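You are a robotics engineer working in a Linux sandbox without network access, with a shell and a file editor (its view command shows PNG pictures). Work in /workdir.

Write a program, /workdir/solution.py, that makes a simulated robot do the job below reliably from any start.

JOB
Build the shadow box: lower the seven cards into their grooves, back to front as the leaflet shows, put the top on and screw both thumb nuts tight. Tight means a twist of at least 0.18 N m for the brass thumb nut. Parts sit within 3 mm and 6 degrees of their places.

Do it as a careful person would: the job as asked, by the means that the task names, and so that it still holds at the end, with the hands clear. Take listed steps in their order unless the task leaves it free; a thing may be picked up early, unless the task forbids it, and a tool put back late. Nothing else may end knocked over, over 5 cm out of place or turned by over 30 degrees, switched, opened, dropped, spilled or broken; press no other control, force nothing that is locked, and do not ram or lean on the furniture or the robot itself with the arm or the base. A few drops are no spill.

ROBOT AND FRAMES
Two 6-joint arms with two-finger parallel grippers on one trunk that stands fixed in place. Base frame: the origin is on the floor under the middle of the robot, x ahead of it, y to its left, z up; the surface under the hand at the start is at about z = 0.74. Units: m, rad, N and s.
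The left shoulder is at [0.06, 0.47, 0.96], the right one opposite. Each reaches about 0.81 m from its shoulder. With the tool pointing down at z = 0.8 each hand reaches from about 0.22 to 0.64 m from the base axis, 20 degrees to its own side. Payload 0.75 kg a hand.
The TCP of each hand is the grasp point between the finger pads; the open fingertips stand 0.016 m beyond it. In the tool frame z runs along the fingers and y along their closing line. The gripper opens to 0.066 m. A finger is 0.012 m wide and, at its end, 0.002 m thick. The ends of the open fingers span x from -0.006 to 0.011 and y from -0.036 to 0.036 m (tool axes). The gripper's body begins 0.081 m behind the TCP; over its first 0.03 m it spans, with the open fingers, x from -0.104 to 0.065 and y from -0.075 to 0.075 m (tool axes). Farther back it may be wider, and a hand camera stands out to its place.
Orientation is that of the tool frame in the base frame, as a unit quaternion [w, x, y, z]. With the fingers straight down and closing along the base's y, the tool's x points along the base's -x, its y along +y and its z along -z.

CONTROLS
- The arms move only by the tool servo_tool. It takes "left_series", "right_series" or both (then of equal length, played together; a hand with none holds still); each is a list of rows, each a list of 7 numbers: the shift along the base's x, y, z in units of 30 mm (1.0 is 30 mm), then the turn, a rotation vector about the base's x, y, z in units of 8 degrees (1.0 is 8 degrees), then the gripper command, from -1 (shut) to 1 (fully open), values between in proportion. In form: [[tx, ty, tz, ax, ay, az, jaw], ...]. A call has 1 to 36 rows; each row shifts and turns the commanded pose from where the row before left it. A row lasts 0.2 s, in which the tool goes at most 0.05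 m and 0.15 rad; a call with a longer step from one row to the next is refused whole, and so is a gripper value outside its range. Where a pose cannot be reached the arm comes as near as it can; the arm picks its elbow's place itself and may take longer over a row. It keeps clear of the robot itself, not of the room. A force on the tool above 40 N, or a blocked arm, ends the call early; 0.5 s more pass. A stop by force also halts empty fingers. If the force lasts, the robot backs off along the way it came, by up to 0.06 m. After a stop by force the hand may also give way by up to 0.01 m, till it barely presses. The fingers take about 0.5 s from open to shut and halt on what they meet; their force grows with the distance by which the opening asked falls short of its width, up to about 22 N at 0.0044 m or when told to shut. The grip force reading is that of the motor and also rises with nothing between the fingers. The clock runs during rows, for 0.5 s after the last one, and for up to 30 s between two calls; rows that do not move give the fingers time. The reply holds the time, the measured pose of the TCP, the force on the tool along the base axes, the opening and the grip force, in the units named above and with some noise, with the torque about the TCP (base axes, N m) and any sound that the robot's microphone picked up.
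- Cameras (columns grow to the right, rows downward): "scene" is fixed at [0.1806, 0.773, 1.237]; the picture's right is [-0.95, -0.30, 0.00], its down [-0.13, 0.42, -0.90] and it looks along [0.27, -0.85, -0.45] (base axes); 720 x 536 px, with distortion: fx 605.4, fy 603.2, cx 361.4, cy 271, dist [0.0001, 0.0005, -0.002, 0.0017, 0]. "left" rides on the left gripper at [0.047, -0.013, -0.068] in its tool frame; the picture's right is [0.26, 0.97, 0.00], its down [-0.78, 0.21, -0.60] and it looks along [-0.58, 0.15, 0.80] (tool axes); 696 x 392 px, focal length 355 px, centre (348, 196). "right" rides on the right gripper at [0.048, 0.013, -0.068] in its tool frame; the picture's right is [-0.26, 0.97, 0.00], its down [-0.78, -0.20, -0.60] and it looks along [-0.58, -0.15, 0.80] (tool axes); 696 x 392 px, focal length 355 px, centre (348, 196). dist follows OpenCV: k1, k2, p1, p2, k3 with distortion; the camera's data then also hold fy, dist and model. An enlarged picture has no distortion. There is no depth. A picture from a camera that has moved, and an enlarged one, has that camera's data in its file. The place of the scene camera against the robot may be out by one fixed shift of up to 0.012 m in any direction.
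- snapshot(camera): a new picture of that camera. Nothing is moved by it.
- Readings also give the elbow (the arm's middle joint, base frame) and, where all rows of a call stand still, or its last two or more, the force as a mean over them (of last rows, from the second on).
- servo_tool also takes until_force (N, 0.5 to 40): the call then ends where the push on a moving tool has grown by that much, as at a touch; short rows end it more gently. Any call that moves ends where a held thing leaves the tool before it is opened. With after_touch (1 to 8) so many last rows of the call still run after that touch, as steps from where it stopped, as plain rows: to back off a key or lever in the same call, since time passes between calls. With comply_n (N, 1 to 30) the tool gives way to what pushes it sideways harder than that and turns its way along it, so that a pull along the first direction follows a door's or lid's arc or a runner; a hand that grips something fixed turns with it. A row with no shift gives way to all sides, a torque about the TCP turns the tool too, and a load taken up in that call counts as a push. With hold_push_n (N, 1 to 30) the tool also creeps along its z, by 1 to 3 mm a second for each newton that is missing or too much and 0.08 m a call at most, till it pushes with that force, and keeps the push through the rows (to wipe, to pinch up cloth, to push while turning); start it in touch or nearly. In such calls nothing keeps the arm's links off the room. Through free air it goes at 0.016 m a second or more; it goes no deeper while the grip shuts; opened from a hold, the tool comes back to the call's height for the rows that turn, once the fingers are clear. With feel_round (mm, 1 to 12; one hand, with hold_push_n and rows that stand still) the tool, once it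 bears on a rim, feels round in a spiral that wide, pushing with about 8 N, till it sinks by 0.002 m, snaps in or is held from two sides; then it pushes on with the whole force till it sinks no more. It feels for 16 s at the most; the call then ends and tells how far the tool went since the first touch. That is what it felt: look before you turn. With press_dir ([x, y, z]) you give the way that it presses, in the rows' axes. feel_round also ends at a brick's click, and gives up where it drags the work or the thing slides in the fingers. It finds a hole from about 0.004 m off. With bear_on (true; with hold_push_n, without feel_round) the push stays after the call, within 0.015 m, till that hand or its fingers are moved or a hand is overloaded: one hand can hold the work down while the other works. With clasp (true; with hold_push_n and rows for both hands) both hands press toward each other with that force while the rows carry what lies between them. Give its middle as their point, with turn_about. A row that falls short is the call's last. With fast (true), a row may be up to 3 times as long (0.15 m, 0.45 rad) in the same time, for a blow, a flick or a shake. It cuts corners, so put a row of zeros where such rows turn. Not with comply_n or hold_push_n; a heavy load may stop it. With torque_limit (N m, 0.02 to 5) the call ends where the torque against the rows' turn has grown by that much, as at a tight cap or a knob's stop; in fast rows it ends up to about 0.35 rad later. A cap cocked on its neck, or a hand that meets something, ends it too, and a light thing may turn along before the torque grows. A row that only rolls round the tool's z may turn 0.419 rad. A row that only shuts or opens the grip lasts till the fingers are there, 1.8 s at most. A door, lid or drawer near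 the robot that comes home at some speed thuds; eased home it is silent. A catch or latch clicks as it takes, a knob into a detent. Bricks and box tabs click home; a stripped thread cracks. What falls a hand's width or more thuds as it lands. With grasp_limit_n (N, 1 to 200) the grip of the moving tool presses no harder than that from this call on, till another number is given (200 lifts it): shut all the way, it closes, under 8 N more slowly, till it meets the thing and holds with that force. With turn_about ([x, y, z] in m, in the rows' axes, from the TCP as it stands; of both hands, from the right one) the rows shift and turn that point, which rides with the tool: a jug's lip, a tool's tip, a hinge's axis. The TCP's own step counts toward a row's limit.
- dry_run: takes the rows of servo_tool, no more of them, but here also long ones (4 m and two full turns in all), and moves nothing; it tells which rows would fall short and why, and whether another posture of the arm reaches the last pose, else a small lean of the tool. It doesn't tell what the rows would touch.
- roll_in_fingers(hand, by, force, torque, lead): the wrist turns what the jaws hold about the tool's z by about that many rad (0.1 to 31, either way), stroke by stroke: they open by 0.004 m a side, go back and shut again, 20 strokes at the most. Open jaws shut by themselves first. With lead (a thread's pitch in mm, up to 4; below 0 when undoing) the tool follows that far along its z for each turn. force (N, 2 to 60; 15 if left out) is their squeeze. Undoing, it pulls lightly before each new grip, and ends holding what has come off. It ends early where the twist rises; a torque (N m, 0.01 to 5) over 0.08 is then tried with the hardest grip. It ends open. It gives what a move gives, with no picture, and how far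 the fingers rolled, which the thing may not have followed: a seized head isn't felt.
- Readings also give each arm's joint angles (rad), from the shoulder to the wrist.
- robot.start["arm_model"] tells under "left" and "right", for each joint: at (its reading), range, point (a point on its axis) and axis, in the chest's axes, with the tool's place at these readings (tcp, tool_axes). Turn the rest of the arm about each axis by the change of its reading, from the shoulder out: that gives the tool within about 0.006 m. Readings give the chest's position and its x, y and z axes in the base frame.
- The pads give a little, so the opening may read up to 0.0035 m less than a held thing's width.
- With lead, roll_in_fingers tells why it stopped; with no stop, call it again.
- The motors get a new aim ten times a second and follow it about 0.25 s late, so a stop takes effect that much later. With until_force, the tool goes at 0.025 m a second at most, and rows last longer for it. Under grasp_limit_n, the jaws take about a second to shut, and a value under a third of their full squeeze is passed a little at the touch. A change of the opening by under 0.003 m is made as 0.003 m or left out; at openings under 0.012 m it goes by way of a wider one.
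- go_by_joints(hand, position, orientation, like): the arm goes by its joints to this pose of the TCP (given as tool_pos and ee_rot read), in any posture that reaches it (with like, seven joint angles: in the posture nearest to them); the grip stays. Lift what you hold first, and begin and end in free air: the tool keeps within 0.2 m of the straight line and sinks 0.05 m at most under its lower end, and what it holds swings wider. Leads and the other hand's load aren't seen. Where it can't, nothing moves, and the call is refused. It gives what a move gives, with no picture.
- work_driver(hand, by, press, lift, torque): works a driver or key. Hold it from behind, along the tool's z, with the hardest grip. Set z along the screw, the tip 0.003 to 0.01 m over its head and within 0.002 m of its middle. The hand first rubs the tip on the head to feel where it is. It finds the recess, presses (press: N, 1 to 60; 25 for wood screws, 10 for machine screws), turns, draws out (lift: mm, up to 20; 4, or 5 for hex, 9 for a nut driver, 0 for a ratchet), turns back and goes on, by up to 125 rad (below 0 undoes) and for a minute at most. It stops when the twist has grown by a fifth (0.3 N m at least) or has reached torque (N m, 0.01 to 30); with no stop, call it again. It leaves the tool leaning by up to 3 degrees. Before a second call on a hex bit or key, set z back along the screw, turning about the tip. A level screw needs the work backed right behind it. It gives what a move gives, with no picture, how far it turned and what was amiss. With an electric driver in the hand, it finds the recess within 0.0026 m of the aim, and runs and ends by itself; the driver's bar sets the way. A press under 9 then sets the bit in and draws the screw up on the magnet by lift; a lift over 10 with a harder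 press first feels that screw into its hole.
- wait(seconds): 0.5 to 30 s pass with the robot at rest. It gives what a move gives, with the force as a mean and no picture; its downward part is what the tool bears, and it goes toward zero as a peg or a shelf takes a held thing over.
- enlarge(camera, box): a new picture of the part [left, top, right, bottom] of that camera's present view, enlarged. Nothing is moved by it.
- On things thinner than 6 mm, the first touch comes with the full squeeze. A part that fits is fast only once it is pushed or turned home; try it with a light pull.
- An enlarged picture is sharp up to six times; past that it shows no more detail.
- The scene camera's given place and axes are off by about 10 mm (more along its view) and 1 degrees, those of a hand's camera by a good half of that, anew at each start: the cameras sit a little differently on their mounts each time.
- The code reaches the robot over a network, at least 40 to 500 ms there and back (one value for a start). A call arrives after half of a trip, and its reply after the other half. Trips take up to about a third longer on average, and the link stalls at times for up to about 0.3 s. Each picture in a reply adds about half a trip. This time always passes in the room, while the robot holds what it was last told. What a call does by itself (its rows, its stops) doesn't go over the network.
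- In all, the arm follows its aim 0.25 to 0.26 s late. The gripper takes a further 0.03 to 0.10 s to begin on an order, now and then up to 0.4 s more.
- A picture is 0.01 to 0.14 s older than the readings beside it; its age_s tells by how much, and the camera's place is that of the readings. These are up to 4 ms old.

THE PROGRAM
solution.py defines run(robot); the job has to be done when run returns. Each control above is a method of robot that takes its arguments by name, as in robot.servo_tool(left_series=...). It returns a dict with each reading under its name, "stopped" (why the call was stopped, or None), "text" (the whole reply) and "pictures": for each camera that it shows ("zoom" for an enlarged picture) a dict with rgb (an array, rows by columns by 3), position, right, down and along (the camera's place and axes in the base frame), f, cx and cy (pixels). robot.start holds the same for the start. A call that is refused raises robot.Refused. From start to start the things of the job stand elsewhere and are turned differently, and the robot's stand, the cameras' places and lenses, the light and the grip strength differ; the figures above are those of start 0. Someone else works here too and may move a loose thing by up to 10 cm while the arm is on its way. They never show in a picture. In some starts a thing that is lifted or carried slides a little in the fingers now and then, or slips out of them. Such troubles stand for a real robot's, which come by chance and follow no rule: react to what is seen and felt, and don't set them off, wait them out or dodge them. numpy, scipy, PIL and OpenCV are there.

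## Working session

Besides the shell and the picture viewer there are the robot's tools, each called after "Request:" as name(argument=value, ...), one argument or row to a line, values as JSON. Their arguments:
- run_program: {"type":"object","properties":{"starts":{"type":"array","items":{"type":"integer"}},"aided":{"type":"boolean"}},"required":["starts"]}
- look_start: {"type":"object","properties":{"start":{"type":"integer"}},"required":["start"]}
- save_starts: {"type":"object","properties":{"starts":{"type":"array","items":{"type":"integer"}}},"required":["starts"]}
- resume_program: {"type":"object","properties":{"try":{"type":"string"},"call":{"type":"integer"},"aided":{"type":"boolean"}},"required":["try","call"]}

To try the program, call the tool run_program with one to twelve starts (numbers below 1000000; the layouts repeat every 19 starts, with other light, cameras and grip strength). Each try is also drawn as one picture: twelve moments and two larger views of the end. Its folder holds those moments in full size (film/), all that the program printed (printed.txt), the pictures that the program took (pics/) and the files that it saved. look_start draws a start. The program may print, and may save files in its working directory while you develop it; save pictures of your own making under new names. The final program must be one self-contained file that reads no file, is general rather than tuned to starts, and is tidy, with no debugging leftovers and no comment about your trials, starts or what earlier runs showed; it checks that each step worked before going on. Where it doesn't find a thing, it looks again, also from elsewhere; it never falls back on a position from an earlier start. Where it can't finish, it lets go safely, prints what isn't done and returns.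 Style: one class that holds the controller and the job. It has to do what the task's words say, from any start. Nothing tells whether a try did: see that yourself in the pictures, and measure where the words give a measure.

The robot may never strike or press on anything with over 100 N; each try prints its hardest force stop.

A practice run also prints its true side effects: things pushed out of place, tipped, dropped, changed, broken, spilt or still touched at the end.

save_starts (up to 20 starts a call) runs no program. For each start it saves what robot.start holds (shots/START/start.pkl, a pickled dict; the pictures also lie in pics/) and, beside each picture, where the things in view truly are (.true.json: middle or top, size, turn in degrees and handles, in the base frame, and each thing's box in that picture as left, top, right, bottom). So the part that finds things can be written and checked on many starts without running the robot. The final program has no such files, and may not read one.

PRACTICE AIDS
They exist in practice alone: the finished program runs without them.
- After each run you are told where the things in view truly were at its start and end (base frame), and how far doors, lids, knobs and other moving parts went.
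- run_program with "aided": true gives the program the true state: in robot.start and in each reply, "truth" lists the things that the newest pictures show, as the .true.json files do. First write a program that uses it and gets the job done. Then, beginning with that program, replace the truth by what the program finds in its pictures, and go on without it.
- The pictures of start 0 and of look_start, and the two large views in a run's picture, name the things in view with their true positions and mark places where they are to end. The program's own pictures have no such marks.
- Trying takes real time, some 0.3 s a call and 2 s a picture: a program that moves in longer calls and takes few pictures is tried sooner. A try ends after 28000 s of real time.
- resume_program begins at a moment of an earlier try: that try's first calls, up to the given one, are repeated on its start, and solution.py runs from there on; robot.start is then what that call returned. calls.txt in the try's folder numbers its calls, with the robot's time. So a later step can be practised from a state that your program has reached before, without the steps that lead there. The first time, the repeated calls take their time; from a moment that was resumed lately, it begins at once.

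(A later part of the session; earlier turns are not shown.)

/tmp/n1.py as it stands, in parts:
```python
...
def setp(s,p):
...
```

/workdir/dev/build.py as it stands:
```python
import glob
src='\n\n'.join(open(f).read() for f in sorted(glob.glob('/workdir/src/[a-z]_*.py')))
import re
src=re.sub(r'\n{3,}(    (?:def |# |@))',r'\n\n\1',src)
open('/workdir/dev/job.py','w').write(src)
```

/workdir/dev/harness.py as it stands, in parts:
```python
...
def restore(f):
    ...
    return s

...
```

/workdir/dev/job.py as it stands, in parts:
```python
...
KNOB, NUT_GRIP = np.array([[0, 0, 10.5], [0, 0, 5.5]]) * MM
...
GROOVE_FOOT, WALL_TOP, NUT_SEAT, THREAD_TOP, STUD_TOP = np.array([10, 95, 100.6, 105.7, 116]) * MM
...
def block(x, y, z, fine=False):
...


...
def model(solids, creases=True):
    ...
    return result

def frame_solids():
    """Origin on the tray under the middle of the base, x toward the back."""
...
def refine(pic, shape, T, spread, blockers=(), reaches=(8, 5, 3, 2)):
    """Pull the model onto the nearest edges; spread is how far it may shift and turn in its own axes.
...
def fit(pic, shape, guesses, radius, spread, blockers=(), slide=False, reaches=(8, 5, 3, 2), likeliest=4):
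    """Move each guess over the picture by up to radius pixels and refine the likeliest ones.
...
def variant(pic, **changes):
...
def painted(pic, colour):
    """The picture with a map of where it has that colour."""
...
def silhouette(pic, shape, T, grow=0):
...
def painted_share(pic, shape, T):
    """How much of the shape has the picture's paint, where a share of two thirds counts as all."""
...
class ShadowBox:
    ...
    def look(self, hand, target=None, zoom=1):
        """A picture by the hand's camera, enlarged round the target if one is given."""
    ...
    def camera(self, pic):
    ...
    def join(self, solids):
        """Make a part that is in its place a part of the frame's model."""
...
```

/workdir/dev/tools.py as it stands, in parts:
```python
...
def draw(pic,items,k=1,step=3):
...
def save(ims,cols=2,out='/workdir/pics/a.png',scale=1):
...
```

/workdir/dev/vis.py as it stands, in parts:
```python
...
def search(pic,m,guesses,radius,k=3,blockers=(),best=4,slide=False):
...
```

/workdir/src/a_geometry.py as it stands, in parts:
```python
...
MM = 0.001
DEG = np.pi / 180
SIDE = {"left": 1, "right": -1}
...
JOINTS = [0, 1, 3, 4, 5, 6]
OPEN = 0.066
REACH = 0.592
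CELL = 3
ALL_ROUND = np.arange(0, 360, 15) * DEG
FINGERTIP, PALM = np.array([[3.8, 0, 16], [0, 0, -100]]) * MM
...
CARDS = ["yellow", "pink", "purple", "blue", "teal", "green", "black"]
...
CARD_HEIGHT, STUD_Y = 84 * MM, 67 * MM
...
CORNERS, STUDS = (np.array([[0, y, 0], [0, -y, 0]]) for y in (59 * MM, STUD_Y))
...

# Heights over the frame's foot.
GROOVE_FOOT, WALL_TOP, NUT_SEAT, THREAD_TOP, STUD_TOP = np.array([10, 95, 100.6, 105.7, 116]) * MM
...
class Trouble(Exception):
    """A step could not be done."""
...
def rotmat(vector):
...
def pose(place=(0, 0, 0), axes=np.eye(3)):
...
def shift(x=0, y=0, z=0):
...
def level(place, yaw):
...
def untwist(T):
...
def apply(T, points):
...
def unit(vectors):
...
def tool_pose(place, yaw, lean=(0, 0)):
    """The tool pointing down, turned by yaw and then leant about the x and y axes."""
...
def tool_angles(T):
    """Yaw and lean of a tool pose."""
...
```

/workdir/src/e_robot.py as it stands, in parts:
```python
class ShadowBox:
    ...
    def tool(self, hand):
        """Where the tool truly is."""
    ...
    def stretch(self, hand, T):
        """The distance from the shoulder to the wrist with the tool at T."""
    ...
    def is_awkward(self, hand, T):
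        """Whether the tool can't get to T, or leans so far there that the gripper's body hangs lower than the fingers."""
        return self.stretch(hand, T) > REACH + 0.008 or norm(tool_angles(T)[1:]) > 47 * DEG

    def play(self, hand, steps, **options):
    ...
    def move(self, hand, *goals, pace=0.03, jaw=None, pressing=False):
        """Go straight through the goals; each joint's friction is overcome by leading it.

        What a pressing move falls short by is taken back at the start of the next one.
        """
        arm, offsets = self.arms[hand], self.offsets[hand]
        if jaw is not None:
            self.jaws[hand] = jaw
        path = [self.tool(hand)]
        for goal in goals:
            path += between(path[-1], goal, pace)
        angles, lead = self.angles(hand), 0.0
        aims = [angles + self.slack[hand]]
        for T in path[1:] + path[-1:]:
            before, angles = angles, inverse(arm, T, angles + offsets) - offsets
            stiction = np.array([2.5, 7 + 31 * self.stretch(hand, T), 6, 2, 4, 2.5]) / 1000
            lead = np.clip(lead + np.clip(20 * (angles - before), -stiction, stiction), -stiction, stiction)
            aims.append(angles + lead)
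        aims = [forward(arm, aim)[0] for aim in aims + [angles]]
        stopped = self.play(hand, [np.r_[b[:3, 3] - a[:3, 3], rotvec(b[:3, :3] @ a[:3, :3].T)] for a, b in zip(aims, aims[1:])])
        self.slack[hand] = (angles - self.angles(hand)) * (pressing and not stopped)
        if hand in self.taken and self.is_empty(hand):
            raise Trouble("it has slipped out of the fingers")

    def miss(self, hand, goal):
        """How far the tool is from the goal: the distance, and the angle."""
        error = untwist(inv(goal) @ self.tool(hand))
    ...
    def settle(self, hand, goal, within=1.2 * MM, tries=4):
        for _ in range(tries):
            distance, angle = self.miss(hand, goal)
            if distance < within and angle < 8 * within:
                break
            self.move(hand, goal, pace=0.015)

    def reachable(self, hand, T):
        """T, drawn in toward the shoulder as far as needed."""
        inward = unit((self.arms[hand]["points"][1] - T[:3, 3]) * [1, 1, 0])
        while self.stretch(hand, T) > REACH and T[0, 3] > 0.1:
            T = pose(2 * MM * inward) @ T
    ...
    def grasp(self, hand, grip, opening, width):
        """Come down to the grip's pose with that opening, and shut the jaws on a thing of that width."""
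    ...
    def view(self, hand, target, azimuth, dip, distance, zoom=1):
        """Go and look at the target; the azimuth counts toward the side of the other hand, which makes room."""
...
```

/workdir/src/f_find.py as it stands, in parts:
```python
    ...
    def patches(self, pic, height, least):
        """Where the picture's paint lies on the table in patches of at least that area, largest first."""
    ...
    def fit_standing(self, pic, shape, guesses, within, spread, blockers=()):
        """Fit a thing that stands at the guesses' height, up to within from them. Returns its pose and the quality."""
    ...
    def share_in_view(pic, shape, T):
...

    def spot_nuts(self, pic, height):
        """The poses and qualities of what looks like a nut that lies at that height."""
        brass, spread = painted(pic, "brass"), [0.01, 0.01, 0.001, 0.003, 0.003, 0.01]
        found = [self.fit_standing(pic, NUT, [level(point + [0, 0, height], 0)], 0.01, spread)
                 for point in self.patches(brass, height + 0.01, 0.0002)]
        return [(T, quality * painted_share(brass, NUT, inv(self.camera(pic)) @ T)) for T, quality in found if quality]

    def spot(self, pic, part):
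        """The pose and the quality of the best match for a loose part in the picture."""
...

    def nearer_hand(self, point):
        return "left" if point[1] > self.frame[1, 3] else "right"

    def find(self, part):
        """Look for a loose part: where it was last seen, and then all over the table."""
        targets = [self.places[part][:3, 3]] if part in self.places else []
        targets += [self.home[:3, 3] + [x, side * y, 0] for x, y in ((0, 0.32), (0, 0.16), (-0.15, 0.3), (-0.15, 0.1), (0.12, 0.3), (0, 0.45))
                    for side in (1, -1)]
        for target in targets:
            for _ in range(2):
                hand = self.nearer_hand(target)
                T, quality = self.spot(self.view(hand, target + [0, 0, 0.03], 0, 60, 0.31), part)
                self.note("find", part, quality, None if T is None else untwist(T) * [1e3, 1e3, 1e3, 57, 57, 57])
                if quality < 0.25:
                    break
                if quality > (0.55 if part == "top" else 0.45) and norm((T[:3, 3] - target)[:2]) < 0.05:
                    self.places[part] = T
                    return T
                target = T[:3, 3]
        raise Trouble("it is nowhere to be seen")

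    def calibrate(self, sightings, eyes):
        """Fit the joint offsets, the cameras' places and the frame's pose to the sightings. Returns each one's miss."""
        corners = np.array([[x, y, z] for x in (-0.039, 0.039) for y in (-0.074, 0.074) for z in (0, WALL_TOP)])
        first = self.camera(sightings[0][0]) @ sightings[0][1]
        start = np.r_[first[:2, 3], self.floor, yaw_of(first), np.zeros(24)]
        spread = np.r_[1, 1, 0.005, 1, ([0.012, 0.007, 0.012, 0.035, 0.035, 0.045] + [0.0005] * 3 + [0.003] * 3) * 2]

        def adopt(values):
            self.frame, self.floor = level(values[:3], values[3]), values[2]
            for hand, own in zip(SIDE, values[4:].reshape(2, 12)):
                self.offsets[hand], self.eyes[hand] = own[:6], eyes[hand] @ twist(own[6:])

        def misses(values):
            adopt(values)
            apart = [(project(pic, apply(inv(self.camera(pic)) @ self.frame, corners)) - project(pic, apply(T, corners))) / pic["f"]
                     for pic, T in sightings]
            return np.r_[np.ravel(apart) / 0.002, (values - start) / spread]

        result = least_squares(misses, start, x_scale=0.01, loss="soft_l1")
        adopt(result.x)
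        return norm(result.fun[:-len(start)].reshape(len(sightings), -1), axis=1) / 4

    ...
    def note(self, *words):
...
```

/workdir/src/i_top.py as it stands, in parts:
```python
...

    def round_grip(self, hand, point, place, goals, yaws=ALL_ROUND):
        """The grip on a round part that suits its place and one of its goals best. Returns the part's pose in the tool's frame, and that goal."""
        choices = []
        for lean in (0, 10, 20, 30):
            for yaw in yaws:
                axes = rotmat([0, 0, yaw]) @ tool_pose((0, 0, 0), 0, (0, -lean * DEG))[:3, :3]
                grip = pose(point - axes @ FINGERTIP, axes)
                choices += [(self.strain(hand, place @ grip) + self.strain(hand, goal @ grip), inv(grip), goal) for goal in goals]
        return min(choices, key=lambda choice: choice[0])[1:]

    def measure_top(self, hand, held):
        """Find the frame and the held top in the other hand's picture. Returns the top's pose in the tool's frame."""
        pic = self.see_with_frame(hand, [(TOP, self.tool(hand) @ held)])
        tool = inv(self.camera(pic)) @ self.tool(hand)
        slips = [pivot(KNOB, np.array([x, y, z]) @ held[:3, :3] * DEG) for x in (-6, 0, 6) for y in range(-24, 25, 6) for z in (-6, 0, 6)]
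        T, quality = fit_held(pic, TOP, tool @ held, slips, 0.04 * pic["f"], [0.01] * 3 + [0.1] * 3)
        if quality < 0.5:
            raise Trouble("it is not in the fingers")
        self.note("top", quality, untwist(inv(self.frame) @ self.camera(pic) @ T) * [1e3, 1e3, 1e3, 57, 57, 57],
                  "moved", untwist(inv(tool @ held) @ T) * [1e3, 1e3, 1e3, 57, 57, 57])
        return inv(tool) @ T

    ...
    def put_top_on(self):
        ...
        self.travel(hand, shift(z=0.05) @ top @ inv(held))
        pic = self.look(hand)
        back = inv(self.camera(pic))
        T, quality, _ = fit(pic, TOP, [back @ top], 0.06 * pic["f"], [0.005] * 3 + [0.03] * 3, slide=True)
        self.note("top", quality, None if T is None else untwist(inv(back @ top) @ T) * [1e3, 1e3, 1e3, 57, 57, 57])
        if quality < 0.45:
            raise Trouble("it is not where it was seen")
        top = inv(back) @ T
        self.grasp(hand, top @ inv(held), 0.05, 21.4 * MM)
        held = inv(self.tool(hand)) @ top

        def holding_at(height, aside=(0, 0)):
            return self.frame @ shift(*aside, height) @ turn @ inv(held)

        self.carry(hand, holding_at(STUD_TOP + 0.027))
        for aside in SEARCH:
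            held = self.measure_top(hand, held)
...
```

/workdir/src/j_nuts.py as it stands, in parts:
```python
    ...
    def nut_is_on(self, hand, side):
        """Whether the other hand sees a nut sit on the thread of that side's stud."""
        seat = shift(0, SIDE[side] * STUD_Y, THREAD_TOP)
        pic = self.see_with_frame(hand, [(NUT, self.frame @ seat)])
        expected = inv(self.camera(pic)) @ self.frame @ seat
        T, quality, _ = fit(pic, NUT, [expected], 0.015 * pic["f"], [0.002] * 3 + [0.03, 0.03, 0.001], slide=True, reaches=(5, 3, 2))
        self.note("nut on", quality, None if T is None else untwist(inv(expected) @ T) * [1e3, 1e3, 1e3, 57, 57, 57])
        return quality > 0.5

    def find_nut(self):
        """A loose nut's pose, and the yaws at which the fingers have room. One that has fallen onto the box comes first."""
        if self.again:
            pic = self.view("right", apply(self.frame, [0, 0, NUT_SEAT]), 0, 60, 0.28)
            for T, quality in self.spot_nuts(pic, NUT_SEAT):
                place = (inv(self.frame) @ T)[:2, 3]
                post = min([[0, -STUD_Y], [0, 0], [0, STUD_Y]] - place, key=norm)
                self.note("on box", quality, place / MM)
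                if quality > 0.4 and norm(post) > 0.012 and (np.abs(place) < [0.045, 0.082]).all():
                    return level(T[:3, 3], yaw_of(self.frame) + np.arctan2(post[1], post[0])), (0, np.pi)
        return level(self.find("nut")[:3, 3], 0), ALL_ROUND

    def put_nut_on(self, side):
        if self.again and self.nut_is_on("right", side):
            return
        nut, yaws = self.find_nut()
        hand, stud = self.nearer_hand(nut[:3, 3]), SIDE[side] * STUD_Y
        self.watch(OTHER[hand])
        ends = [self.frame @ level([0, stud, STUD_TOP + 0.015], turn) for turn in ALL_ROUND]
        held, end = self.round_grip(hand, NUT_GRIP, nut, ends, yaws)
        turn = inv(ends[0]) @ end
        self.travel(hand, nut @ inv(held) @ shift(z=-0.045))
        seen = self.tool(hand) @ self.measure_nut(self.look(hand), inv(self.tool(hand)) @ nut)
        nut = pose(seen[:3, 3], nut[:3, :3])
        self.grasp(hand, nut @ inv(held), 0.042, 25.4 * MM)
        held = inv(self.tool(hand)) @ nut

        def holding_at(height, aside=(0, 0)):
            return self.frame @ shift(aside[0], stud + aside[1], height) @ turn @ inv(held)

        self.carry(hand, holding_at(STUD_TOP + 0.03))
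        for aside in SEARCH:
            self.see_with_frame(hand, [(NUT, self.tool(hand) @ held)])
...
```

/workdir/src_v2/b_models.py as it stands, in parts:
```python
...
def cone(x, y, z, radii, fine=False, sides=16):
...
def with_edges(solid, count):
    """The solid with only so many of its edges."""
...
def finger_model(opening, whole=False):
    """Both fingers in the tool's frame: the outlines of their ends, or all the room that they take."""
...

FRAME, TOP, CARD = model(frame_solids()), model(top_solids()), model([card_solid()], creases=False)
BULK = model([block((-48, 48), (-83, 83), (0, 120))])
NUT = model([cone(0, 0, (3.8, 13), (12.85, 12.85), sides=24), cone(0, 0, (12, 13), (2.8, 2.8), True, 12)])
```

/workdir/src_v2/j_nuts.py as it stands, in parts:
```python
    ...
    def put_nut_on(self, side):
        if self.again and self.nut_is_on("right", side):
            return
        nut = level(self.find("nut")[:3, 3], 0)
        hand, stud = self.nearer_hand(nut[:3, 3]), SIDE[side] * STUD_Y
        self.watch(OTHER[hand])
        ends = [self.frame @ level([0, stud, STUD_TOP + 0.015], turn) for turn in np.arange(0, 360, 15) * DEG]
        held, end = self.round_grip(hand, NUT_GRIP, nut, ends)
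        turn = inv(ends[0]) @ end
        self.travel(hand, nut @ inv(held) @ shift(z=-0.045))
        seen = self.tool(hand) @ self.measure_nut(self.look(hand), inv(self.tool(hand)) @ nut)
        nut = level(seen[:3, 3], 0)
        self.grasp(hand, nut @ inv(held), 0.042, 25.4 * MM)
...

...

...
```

View /workdir/pics/a.png

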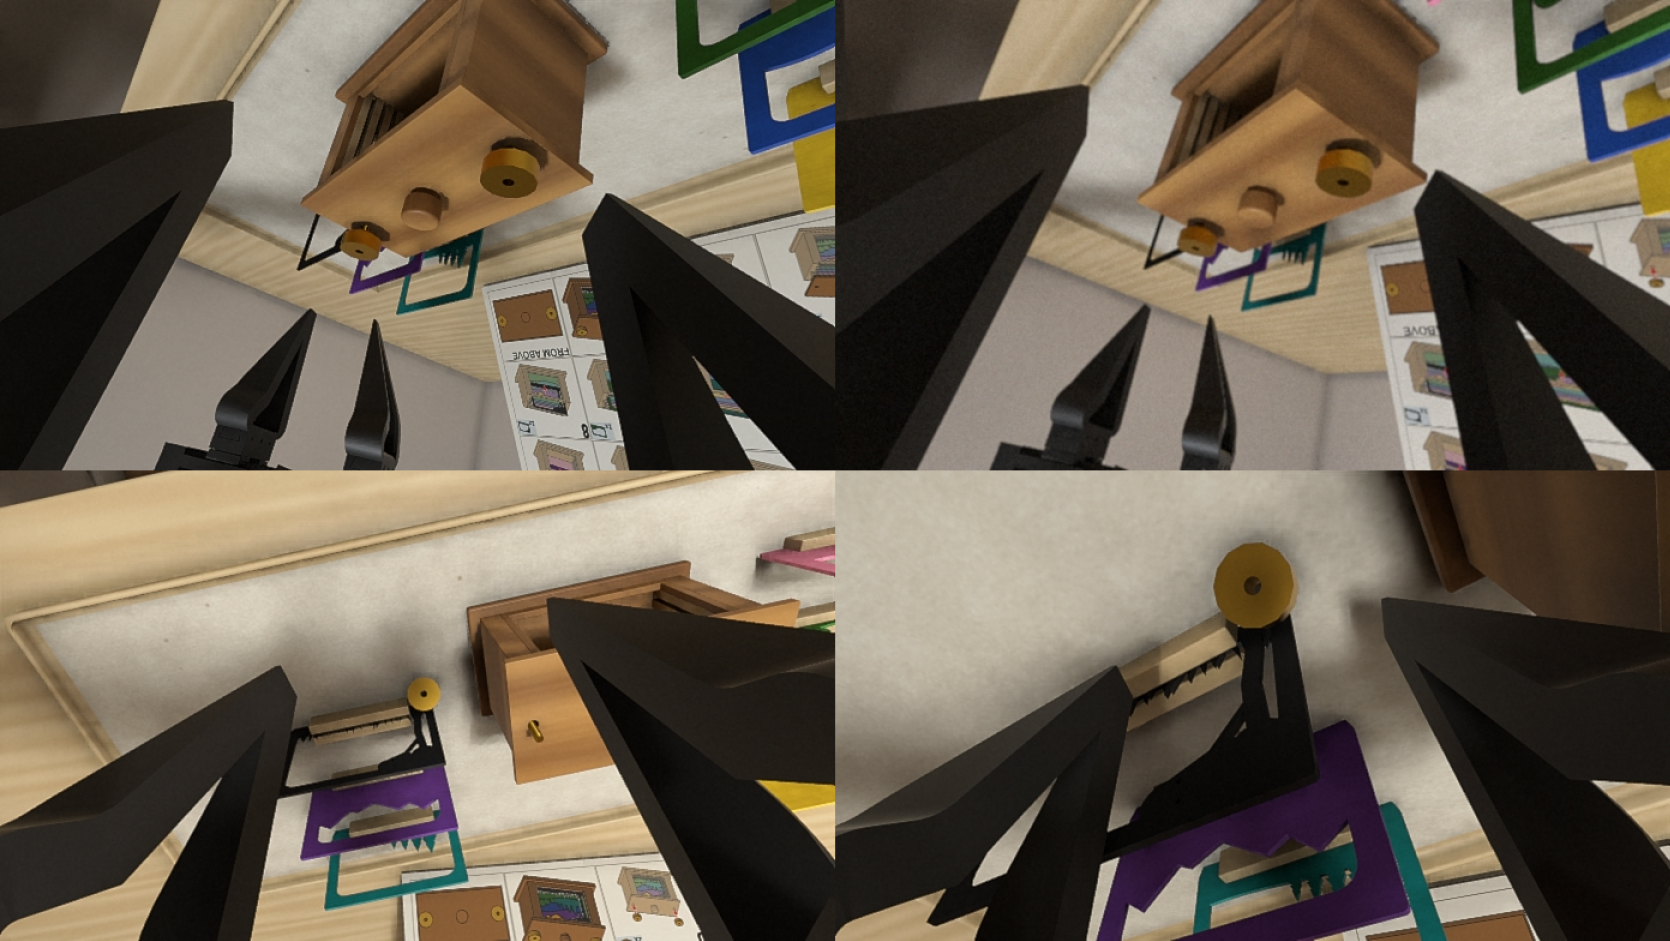

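```bash
cd /workdir && cat > /tmp/h1.py <<'E'
import sys; sys.path.insert(0,'/tmp')
from n1 import *
s=restore('runs/038_start118/log.pkl'); ims=[]
print(s.robot.start['arm_model']['right']['range'],s.robot.start['arm_model']['left']['range'])
H=model([block((-9,9),(-30,30),(0,14))])
for call in (210,227,346,348):
    p=[p for p in s.pics if p['call']==call][0]; setp(s,p); pic=s.look(); back=inv(s.camera(pic))
    ims.append(draw(pic,[(H,back@s.places[c]) for c in CARDS],1.3))
save(ims,2)
E
python3 /tmp/h1.py
```

```text
[[-3.05433, 3.05433], [-1.81514, 1.22173], [0.0, 0.0], [0.03491, 3.10669], [-3.05433, 3.05433], [-1.8326, 2.19911], [-3.05433, 3.05433]] [[-3.05433, 3.05433], [-1.81514, 1.22173], [0.0, 0.0], [0.03491, 3.10669], [-3.05433, 3.05433], [-1.8326, 2.19911], [-3.05433, 3.05433]]
```

View /workdir/pics/a.png

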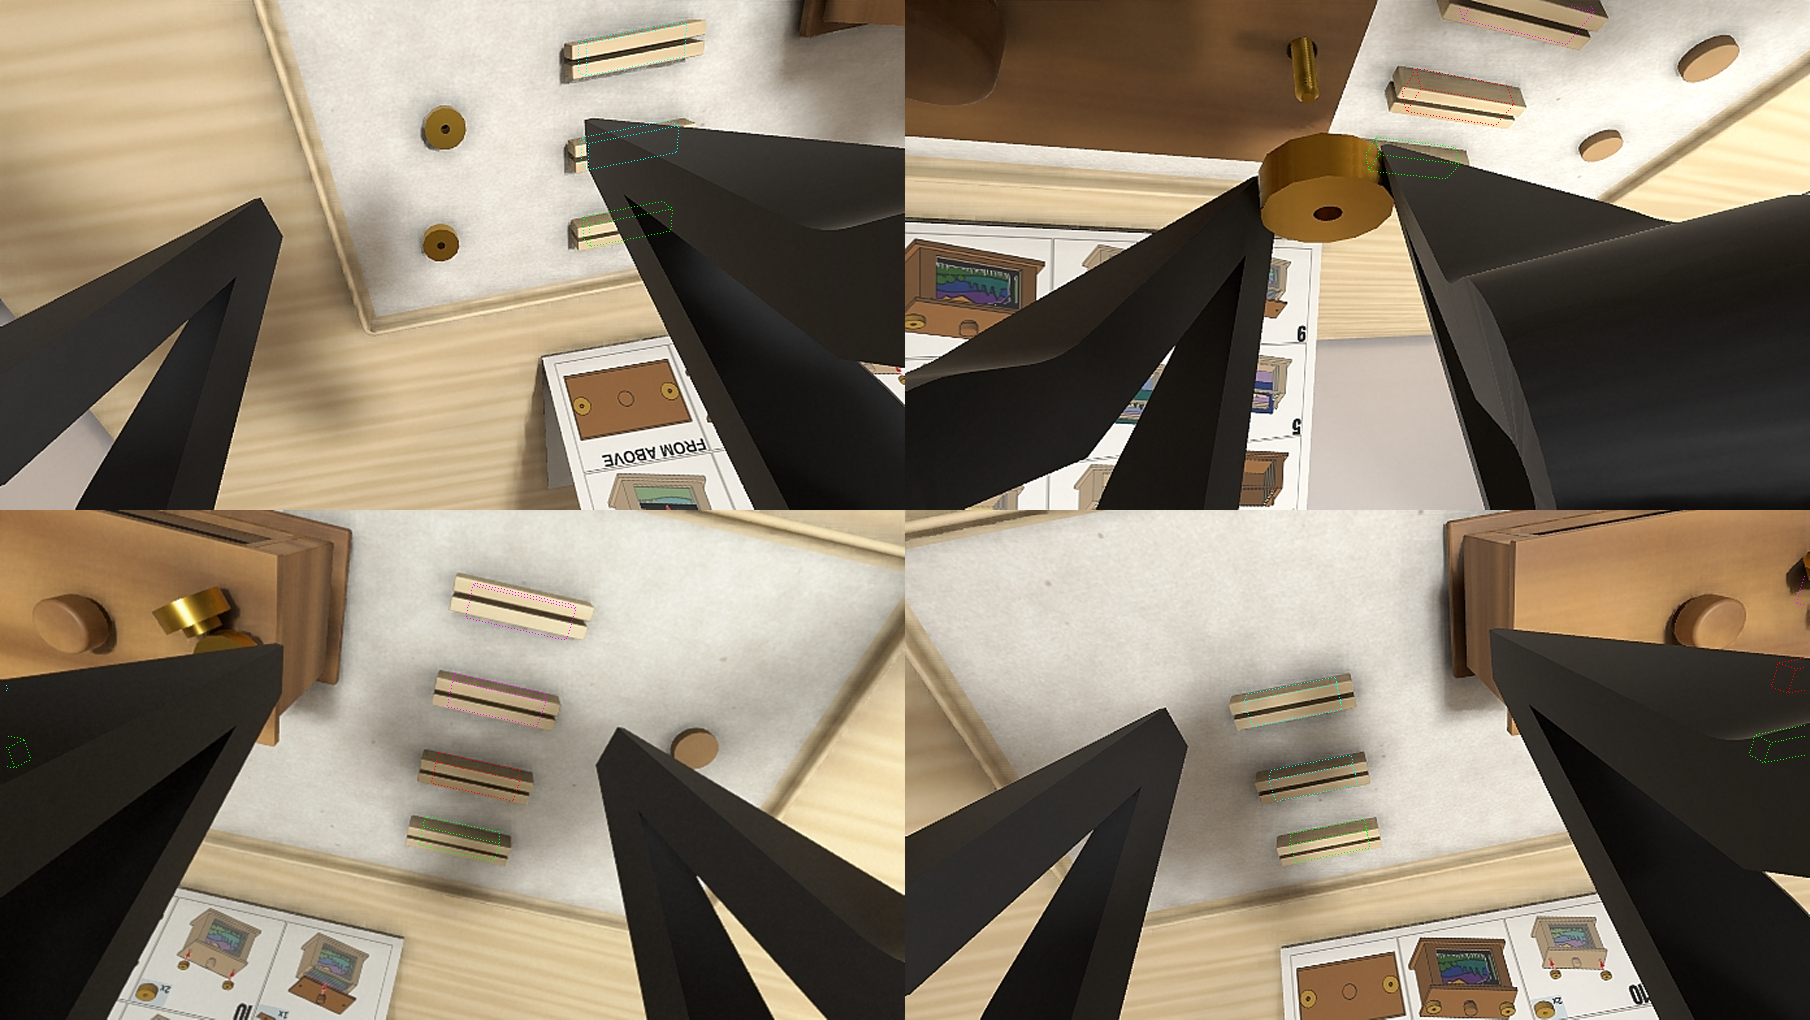

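```bash
cd /workdir && python3 - <<'E'
import re,glob,numpy as np
R=[]
for f in glob.glob('runs/03[578]_start*/log.txt'):
    prev=None
    for l in open(f):
        m=re.search(r'mv (\w+) (\[.*?\]) (\[.*?\]) err \[(.*?)\].* st ([\d.]+)',l)
        if m:
            e=np.linalg.norm([float(x) for x in m[4].split()])
            if prev==(m[1],m[2]): R.append((e,f[5:17],l.strip()[:120]))
            prev=(m[1],m[2])
R.sort(reverse=True); print(len(R)); [print(round(r[0],1),r[1],r[2]) for r in R[:14]]
E
python3 - <<'E'
import re
def sub(f,a,b):
    f='/workdir/'+f; s=open(f).read(); assert s.count(a)==1,(f,a,s.count(a)); open(f,'w').write(s.replace(a,b))
sub('src/b_models.py','''FRAME, TOP, CARD =''','''def gap(shape, other, T):
    """About the least distance between two models; T is the other one's pose in the first one's frame."""
    distances = []
    for solids, edges, place in ((shape, other, T), (other, shape, inv(T))):
        points = apply(place, np.linspace(edges["a"], edges["b"], 20).reshape(-1, 3))
        beyond = points @ solids["planes"][:, :3].T - solids["planes"][:, 3]
        distances.append(np.maximum.reduceat(beyond, solids["first"], axis=1).min())
    return min(distances)


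FRAME, TOP, CARD =''')
sub('src/b_models.py','''NUT = model(''','''HOLDER = model([block((-10, 10), (-38, 38), (0, 14))])
GRIPPER = model([block((-104, 65), (-75, 75), (-130, -81)), block((-25, 65), (-45, 45), (-81, -55))])
NUT = model(''')
sub('src/e_robot.py','''        return self.stretch(hand, T) > REACH + 0.008 or norm(tool_angles(T)[1:]) > 47 * DEG
''','''        yaw, *lean = tool_angles(T) / DEG
        return self.stretch(hand, T) > REACH + 0.008 or norm(lean) > 47 or not -150 < SIDE[hand] * yaw < 125
''')
sub('src/e_robot.py','''            raise Trouble("it has slipped out of the fingers")
''','''            raise Trouble("it has slipped out of the fingers")
        if stopped:
            raise Trouble("the hand has met something")
''')
sub('src/e_robot.py','''            self.move(hand, goal, pace=0.015)

''','''            self.move(hand, goal, pace=0.015)
            if self.miss(hand, goal)[0] > max(0.7 * distance, 0.01):
                self.move(hand, self.tool(hand) @ inv(goal) @ self.tool(hand))
                raise Trouble("something is in the hand's way")

''')
s=open('/workdir/src/i_top.py').read()
a=s.index('    def round_grip'); b=s.index('    def measure_top')
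s=s[:a]+'''    def has_room(self, T):
        """Whether a hand at T keeps clear of the box and the cards' holders."""
        things = [(self.shape, self.frame)] + [(HOLDER, self.places[colour]) for colour in CARDS if colour in self.places]
        parts = finger_model(ROUND_OPENING, whole=True), GRIPPER
        return all(gap(thing, part, inv(place) @ T) > 2 * MM for thing, place in things for part in parts)

    def round_grip(self, hand, point, place, goals):
        """The grip on a round part that suits its place and one of its goals best. Returns the part's pose in the tool's frame, and that goal."""
        choices = []
        for lean in range(-30, 31, 10):
            for yaw in ALL_ROUND:
                axes = rotmat([0, 0, yaw]) @ tool_pose((0, 0, 0), 0, (0, -lean * DEG))[:3, :3]
                grip = pose(point - axes @ FINGERTIP, axes)
                strain, best = min((self.strain(hand, goal @ grip), k) for k, goal in enumerate(goals))
                choices.append((strain + self.strain(hand, place @ grip) + 5 * (lean < 0), grip, goals[best]))
        for _, grip, goal in sorted(choices, key=lambda choice: choice[0]):
            if not any(self.is_awkward(hand, T @ grip) for T in (place, goal)):
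                if self.has_room(place @ grip) and self.has_room(place @ grip @ shift(z=-0.045)):
                    return inv(grip), goal
        raise Trouble("the hand has no room to take it")

'''+s[b:]
s=s.replace('self.grasp(hand, top @ inv(held), 0.05, 21.4 * MM)','self.grasp(hand, top @ inv(held), ROUND_OPENING, 21.4 * MM)')
open('/workdir/src/i_top.py','w').write(s)
sub('src/a_geometry.py','OPEN = 0.066\n','OPEN, ROUND_OPENING = 0.066, 0.042\n')
s=open('/workdir/src/j_nuts.py').read()
a=s.index('    def find_nut'); b=s.index('    def put_nut_on')
s=s[:a]+s[b:]
s=s.replace('nut, yaws = self.find_nut()','nut = level(self.find("nut")[:3, 3], 0)').replace(', ends, yaws)',', ends)').replace('nut = pose(seen[:3, 3], nut[:3, :3])','nut = level(seen[:3, 3], 0)').replace('inv(held), 0.042,','inv(held), ROUND_OPENING,')
open('/workdir/src/j_nuts.py','w').write(s)
sub('src/j_nuts.py','''        T, quality, _ = fit(pic, NUT, [expected], 0.015 * pic["f"], [0.002] * 3 + [0.03, 0.03, 0.001], slide=True, reaches=(5, 3, 2))
''','''        T, quality, _ = refine(pic, NUT, expected, [0.002] * 3 + [0.03, 0.03, 0.001], reaches=(4, 3, 2))
''')
sub('src/j_nuts.py','''        return quality > 0.5
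''','''        if quality < 0.5:
            return False
        self.join([with_edges(cone(0, SIDE[side] * STUD_Y / MM, (NUT_SEAT / MM + 4, THREAD_TOP / MM + 13), (12.85, 12.85)), 0)])
        return True
''')
s=open('/workdir/src/f_find.py').read()
a=s.index('    def spot_nuts'); b=s.index('    def nearer_hand')
s=s[:a]+'''    def spot(self, pic, part, on_box=False):
        """The pose and the quality of the best match for a loose part in the picture, on the table or on the box."""
        back, under = inv(self.camera(pic)), np.array([0, 0, NUT_SEAT * on_box])
        if not on_box:
            pic = variant(pic, clear=pic["clear"] & ~silhouette(pic, BULK, back @ self.frame))
        if part in CARDS:
            pic = painted(pic, part)
            spread = [0.01, 0.01, 0.002, 0.005, 0.02, 0.05]
            found = [self.fit_standing(pic, CARD, [level(point, yaw) for yaw in np.arange(-84, 85, 6) * DEG], 0.05, spread)
                     for point in self.patches(pic, 0.04, 0.0005)]
        elif part == "nut":
            brass, spread = painted(pic, "brass"), [0.01, 0.01, 0.001, 0.003, 0.003, 0.01]
            found = [self.fit_standing(pic, NUT, [level(point + under, 0)], 0.01, spread)
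                     for point in self.patches(brass, under[2] + 0.01, 0.0002)]
            found = [(T, quality * painted_share(brass, NUT, back @ T)) for T, quality in found
                     if quality and norm((apply(self.frame, STUDS) - T[:3, 3])[:, :2], axis=1).min() > 0.012]
        else:
            oak, found = painted(pic, "oak"), []
            for point in self.patches(oak, under[2] + 0.015, 0.002):
                guesses = [back @ level(point + under + [0, 0, 0.009], yaw) for yaw in np.arange(0, 180, 6) * DEG]
                T, quality, _ = fit(pic, TOP, guesses, 0.12 * pic["f"], [0.02] * 3 + [0.1] * 3, reaches=(12, 8, 5, 3, 2))
                if quality:
                    found.append((inv(back) @ T, quality * self.share_in_view(pic, TOP, T) * painted_share(oak, TOP, T)))
        found = [(T, quality) for T, quality in found if quality and not (on_box and norm((T - self.frame)[:2, 3]) > 0.09)]
        return max(found, key=lambda item: item[1], default=(None, 0))

'''+s[b:]
a=s.index('    def find(self'); b=s.index('    def calibrate')
s=s[:a]+'''    def find(self, part):
        """Look for a loose part: on the box if it may have fallen there, where it was last seen, and then all over the table."""
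        views = [(apply(self.frame, [0, 0, NUT_SEAT]), 0)] if self.again and part not in CARDS else []
        views += [(self.places[part][:3, 3], 0)] if part in self.places else []
        views += [(self.home[:3, 3] + [x, side * y, 0], azimuth) for x, y, azimuth in LOOKOUTS for side in (1, -1)]
        for target, azimuth in views:
            for _ in range(2):
                pic = self.view(self.nearer_hand(target), target + [0, 0, 0.03], azimuth, 60, 0.31)
                T, quality = self.spot(pic, part, on_box=target[2] > self.floor + 0.07)
                self.note("find", part, quality, None if T is None else untwist(T) * [1e3, 1e3, 1e3, 57, 57, 57])
                if quality < 0.25:
                    break
                if quality > (0.55 if part == "top" else 0.45) and norm((T[:3, 3] - target)[:2]) < 0.05:
                    self.places[part] = T
                    return T
                target = T[:3, 3]
        raise Trouble("it is nowhere to be seen")

'''+s[b:]
open('/workdir/src/f_find.py','w').write(s)
sub('src/a_geometry.py','''# Heights over the frame's foot.''','''# Where a missing part is looked for, to either side of the frame's first place, and at which azimuth.
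LOOKOUTS = [(0, 0.32, 0), (0, 0.16, 0), (-0.15, 0.3, 0), (-0.15, 0.1, 0), (0.04, 0.06, 70), (0.12, 0.3, 0), (0, 0.45, 0)]

# Heights over the frame's foot.''')
E
cd /workdir; python3 dev/build.py
```

```text
1306
38.4 035_start106 56  88.9   mv left [400. -70. 967.] [ 90. -11.  -1.] err [-17.7  28.2 -19.2] 0.6deg st 0.637 F [9.2, -15.6, 3.7] op 0.00
35.8 035_start106 55  87.3   mv left [400. -70. 967.] [ 90. -11.  -1.] err [-18.5  27.8 -12.8] 0.4deg st 0.637 F [-9.4, 15.9, -5.5] op 0.0
34.4 035_start106 57  90.7   mv left [400. -70. 967.] [ 90. -11.  -1.] err [-17.4  28.2  -9.4] 0.7deg st 0.637 F [9.0, -15.3, 3.7] op 0.00
29.7 035_start106 60  95.8   mv left [400. -70. 943.] [ 90. -11.  -1.] err [-15.7  24.3  -6.8] 0.6deg st 0.629 F [-9.3, 14.5, -4.6] op 0.0
29.6 035_start106 62  99.0   mv left [400. -70. 943.] [ 90. -11.  -1.] err [-14.8  22.9 -11.4] 0.6deg st 0.629 F [9.2, -15.1, 2.5] op 0.00
27.1 035_start106 61  97.4   mv left [400. -70. 943.] [ 90. -11.  -1.] err [-13.6  21.3  -9.8] 0.4deg st 0.629 F [-7.7, 11.6, -4.9] op 0.0
26.8 035_start106 59  94.2   mv left [400. -70. 943.] [ 90. -11.  -1.] err [-15.1  21.2  -6.5] 0.4deg st 0.629 F [7.8, -10.6, 2.9] op 0.00
23.0 035_start106 63 100.7   mv left [400. -70. 943.] [ 90. -11.  -1.] err [-10.4  19.7   5.6] 1.2deg st 0.629 F [-3.0, 4.5, -0.4] op 0.00
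10.9 038_start115 134 237.3   mv right [461.   3. 954.] [-87.  24.   2.] err [ 1.  -0.3 10.9] 1.1deg st 0.592 F [-14.4, -12.2, -5.6] op 0.
9.6 038_start112 53 114.5   mv left [382. -52. 954.] [ 90. -24.  -0.] err [-1.7  1.  -9.4] 1.0deg st 0.574 F [8.9, -13.9, 1.0] op 0.0013
9.3 035_start105 139 226.3   mv right [ 624. -193.  849.] [-90.  34.  -0.] err [3.1 0.4 8.8] 0.9deg st 0.590 F [-19.6, -6.0, -1.2] op 0.0
9.0 035_start105 147 236.8   mv right [ 624. -193.  829.] [-90.  34.  -0.] err [-2.3 -1.1 -8.6] 0.7deg st 0.588 F [2.9, 0.2, -3.5] op 0.0
8.1 038_start117 418 795.9   mv left [429.  63. 870.] [88.  0.  0.] err [-0.3  1.6 -7.9] 1.1deg st 0.560 F [-8.8, 8.9, -2.2] op 0.036
7.5 038_start112 54 116.2   mv left [382. -52. 954.] [ 90. -24.  -0.] err [-0.5 -1.   7.4] 0.9deg st 0.574 F [-7.3, 10.0, -5.2] op 0.0013
```

```bash
cd /workdir && python3 - <<'E'
def sub(f,a,b):
    f='/workdir/'+f; s=open(f).read(); assert s.count(a)==1,(f,a,s.count(a)); open(f,'w').write(s.replace(a,b))
sub('src/e_robot.py','''            self.move(hand, goal, pace=0.015)
            if self.miss(hand, goal)[0] > max(0.7 * distance, 0.01):
                self.move(hand, self.tool(hand) @ inv(goal) @ self.tool(hand))
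                raise Trouble("something is in the hand's way")
''','''            way = unit((goal - self.tool(hand))[:3, 3])
            self.move(hand, goal, pace=0.015)
            if (goal - self.tool(hand))[:3, 3] @ way > max(0.7 * distance, 0.009):
                raise Trouble("something is in the hand's way")
''')
E
python3 dev/build.py; grep -h "STOP" runs/03[3-8]_start*/log.txt | grep -v torque | sed 's/.*STOP//' | cut -c1-110 | sed 's/[0-9]\+/N/g' | sort | uniq -c
cat > /tmp/g1.py <<'E'
import sys; sys.path.insert(0,'/tmp')
from n1 import *
for d in sorted(glob.glob('runs/038_start*'))[2:]:
    s=restore(d+'/log.pkl'); s.note=lambda *a:None
    p=[p for p in s.pics if p['nsol']>=len(frame_solids())+11]
    if not p: continue
    s.frame=p[0]['frame']; out=[]; t0=time.time()
    full=s.shape
    for part,side in (('top',0),('nut',1),('nut',-1),('box',0)):
        s.shape=FRAME if part=='top' else full
        try:
            if part=='top': pl=s.places[part]; h='left'; held,end=s.round_grip(h,KNOB,pl,[s.frame@level([0,0,STUD_TOP],t) for t in (0,np.pi)])
            elif part=='box': pl=s.frame; h="left" if s.home[1, 3] > 0 else "right"; held,end=s.round_grip(h,KNOB+[0,0,WALL_TOP],s.frame,[s.home])
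            else: pl=level(s.places[part][:3,3],0); h='right'; held,end=s.round_grip(h,NUT_GRIP,pl,[s.frame@level([0,side*STUD_Y,STUD_TOP+.015],t) for t in ALL_ROUND])
            out.append('%s %s>%s %.3f'%(part,np.round(tool_angles(pl@inv(held))/DEG),np.round(tool_angles(end@inv(held))[0]/DEG),max(s.stretch(h,end@inv(held)),s.stretch(h,pl@inv(held)))))
        except Trouble as e: out.append(part+' X')
    print(d[-3:],*out,'%.1fs'%(time.time()-t0))
# map of feasible drops
s=restore('runs/038_start118/log.pkl'); s.frame=level([.43,.005,s.floor],0)
for x in np.arange(-.08,.16,.03):
    row=''
    for y in np.arange(-.22,0.01,.02):
        pl=s.frame@shift(x,y,0); on=abs(x)<.03 and abs(y)<.07
        if abs(x)<.06 and abs(y)<.095 and not on: row+='  .  '; continue
        if on: pl=pl@shift(z=NUT_SEAT)
        try:
            held,end=s.round_grip('right',NUT_GRIP,pl,[s.frame@level([0,STUD_Y,STUD_TOP+.015],t) for t in ALL_ROUND]); row+='%4d '%(tool_angles(pl@inv(held))[0]/DEG)
        except Trouble: row+='  X  '
    print('%5.2f'%x,row)
E
time python3 /tmp/g1.py
```

```text
      1  stopped in row N (left hand): the force on the tool passed its limit at N N (the readings are from after the
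      1  stopped in row N (left hand): the held thing left the tool; the commanded pose is now the measured one ['stop
      1  stopped in row N (right hand): the held thing left the tool; the commanded pose is now the measured one ['sto
116 top [77. 10. -2.]>-29.0 0.566 nut [-15.  -8. -29.]>31.0 0.574 nut [-15.   0.   0.]>-44.0 0.568 box [-29. -10. -18.]>-30.0 0.577 0.6s
117 top [-22.  -6. -19.]>-1.0 0.568 nut [-15.  -8. -29.]>29.0 0.563 nut [-15.   0.   0.]>-16.0 0.556 box [-31. -10. -17.]>-29.0 0.574 0.8s
118 top [61.  9. -6.]>-29.0 0.573 nut [-15.  -8. -29.]>31.0 0.569 nut [-15.   0.   0.]>-29.0 0.565 box [-14.  -7. -29.]>-15.0 0.559 0.6s
119 top [82. 13. -1.]>-45.0 0.567 nut [-15.  -8. -29.]>30.0 0.571 nut [-15.   0.   0.]>-30.0 0.563 box [-30. -10. -18.]>-29.0 0.568 0.7s
120 top [17.  5. -9.]>-1.0 0.559 nut [-15.  -8. -29.]>29.0 0.558 nut [-15.   0.   0.]>-16.0 0.541 box [ 14.   2. -10.]>15.0 0.566 0.6s
121 top [-32.  -5. -17.]>17.0 0.573 nut [-15.  -8. -29.]>32.0 0.572 nut [-15.   0.   0.]>-43.0 0.567 box [-13.  -4. -20.]>-15.0 0.557 0.7s
125 top [ -5.   0. -20.]>-16.0 0.560 nut [-15.  -3. -10.]>-1.0 0.564 nut [-15.   0.   0.]>-16.0 0.474 box [-16.   0.  -0.]>-15.0 0.557 0.6s
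131 top [67. 21. -7.]>-29.0 0.556 nut [-15.  -3. -10.]>1.0 0.559 nut [-15.   0.   0.]>-14.0 0.474 box [-14.   0.  -0.]>-15.0 0.557 0.6s
132 top [39.  6. -7.]>1.0 0.564 nut [-15.  -8. -29.]>31.0 0.558 nut [-15.   0.   0.]>-14.0 0.549 box [  1.   1. -10.]>-0.0 0.563 0.7s
-0.08  -15  -15  -15  -15  -15  -15  -15  -15  -15  -15  -15  -15 
-0.05  -15  -15  -15  -15  -15  -15   15   .    .    .    .    .  
-0.02  -15  -15  -15    0    0   29   59   .   -15  -15    0    0 
 0.01    0    0    0    0  -30   59   59   .   -15   29   75    0 
 0.04  -30   X    X    X    45   45   59   .    .    .    .    .  
 0.07    0    0    0    0  -59   59   75  119   X    X    X    X  
 0.10  -45   X    X    X    45   45   59   75   90  -75   X    X  
 0.13    0    0    0    0  105   29   59   75   75  -90   X    X  
real	0m46.547s
user	0m45.041s
sys	0m0.562s
```

```bash
cd /workdir && ls && ls src dev && wc -l src/*.py && cat dev/devtest.py && cat dev/devrun.py
```

```text
dev
pics
runs
shots
solution.py
src
src_old1
src_v1
src_v2
start0
t.py
t2.py
tab.py
dev:
__pycache__
ba.py
base.py
build.py
devrun.py
devtest.py
final.py
harness.py
job.py
mont.py
parts.py
rep.py
solution_v1.py
tools.py
vis.py

src:
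a_geometry.py
b_models.py
c_fit.py
e_robot.py
f_find.py
g_frame.py
h_cards.py
i_top.py
j_nuts.py
k_job.py
  153 src/a_geometry.py
   98 src/b_models.py
  174 src/c_fit.py
  230 src/e_robot.py
  221 src/f_find.py
   89 src/g_frame.py
   91 src/h_cards.py
   95 src/i_top.py
  166 src/j_nuts.py
   59 src/k_job.py
 1376 total
import sys,os; sys.path.insert(0,'/workdir/dev')
from harness import *
class Stop(Exception): pass
START=int(os.getcwd().split('start')[-1])
DROP={130:(-.014,-.015,'left'),133:(.022,0.0,'left'),134:(.0,.03,'right'),135:(-.025,-.03,'left')}
class D(Dev):
    done=False
    def insert_card(s,c): pass
    def put_nut_on(s,side):
        s.side=side; return super().put_nut_on(side)
    def line_up(s,hand,goal,points,within):
        if START in DROP and getattr(s,'side',0)==DROP[START][2] and not s.done:
            s.done=True; g=shift(*DROP[START][:2])@goal; s.say('INDUCED')
            s.move(hand,g,pace=.012); s.move(hand,shift(z=-0.019)@g,pace=.008); s.release(hand,0.034); raise Trouble('induced')
        return super().line_up(hand,goal,points,within)
    def tighten(s,h):
        if START%2: raise Stop()
        super().tighten(h)
def run(robot):
    s=D(robot)
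    try: s.build()
    except Stop: pass
    finally: s.dump()
import sys; sys.path.insert(0,'/workdir/dev')
from harness import *
def run(robot):
    s=Dev(robot)
    try:
        s.build()
    finally: s.dump()
```

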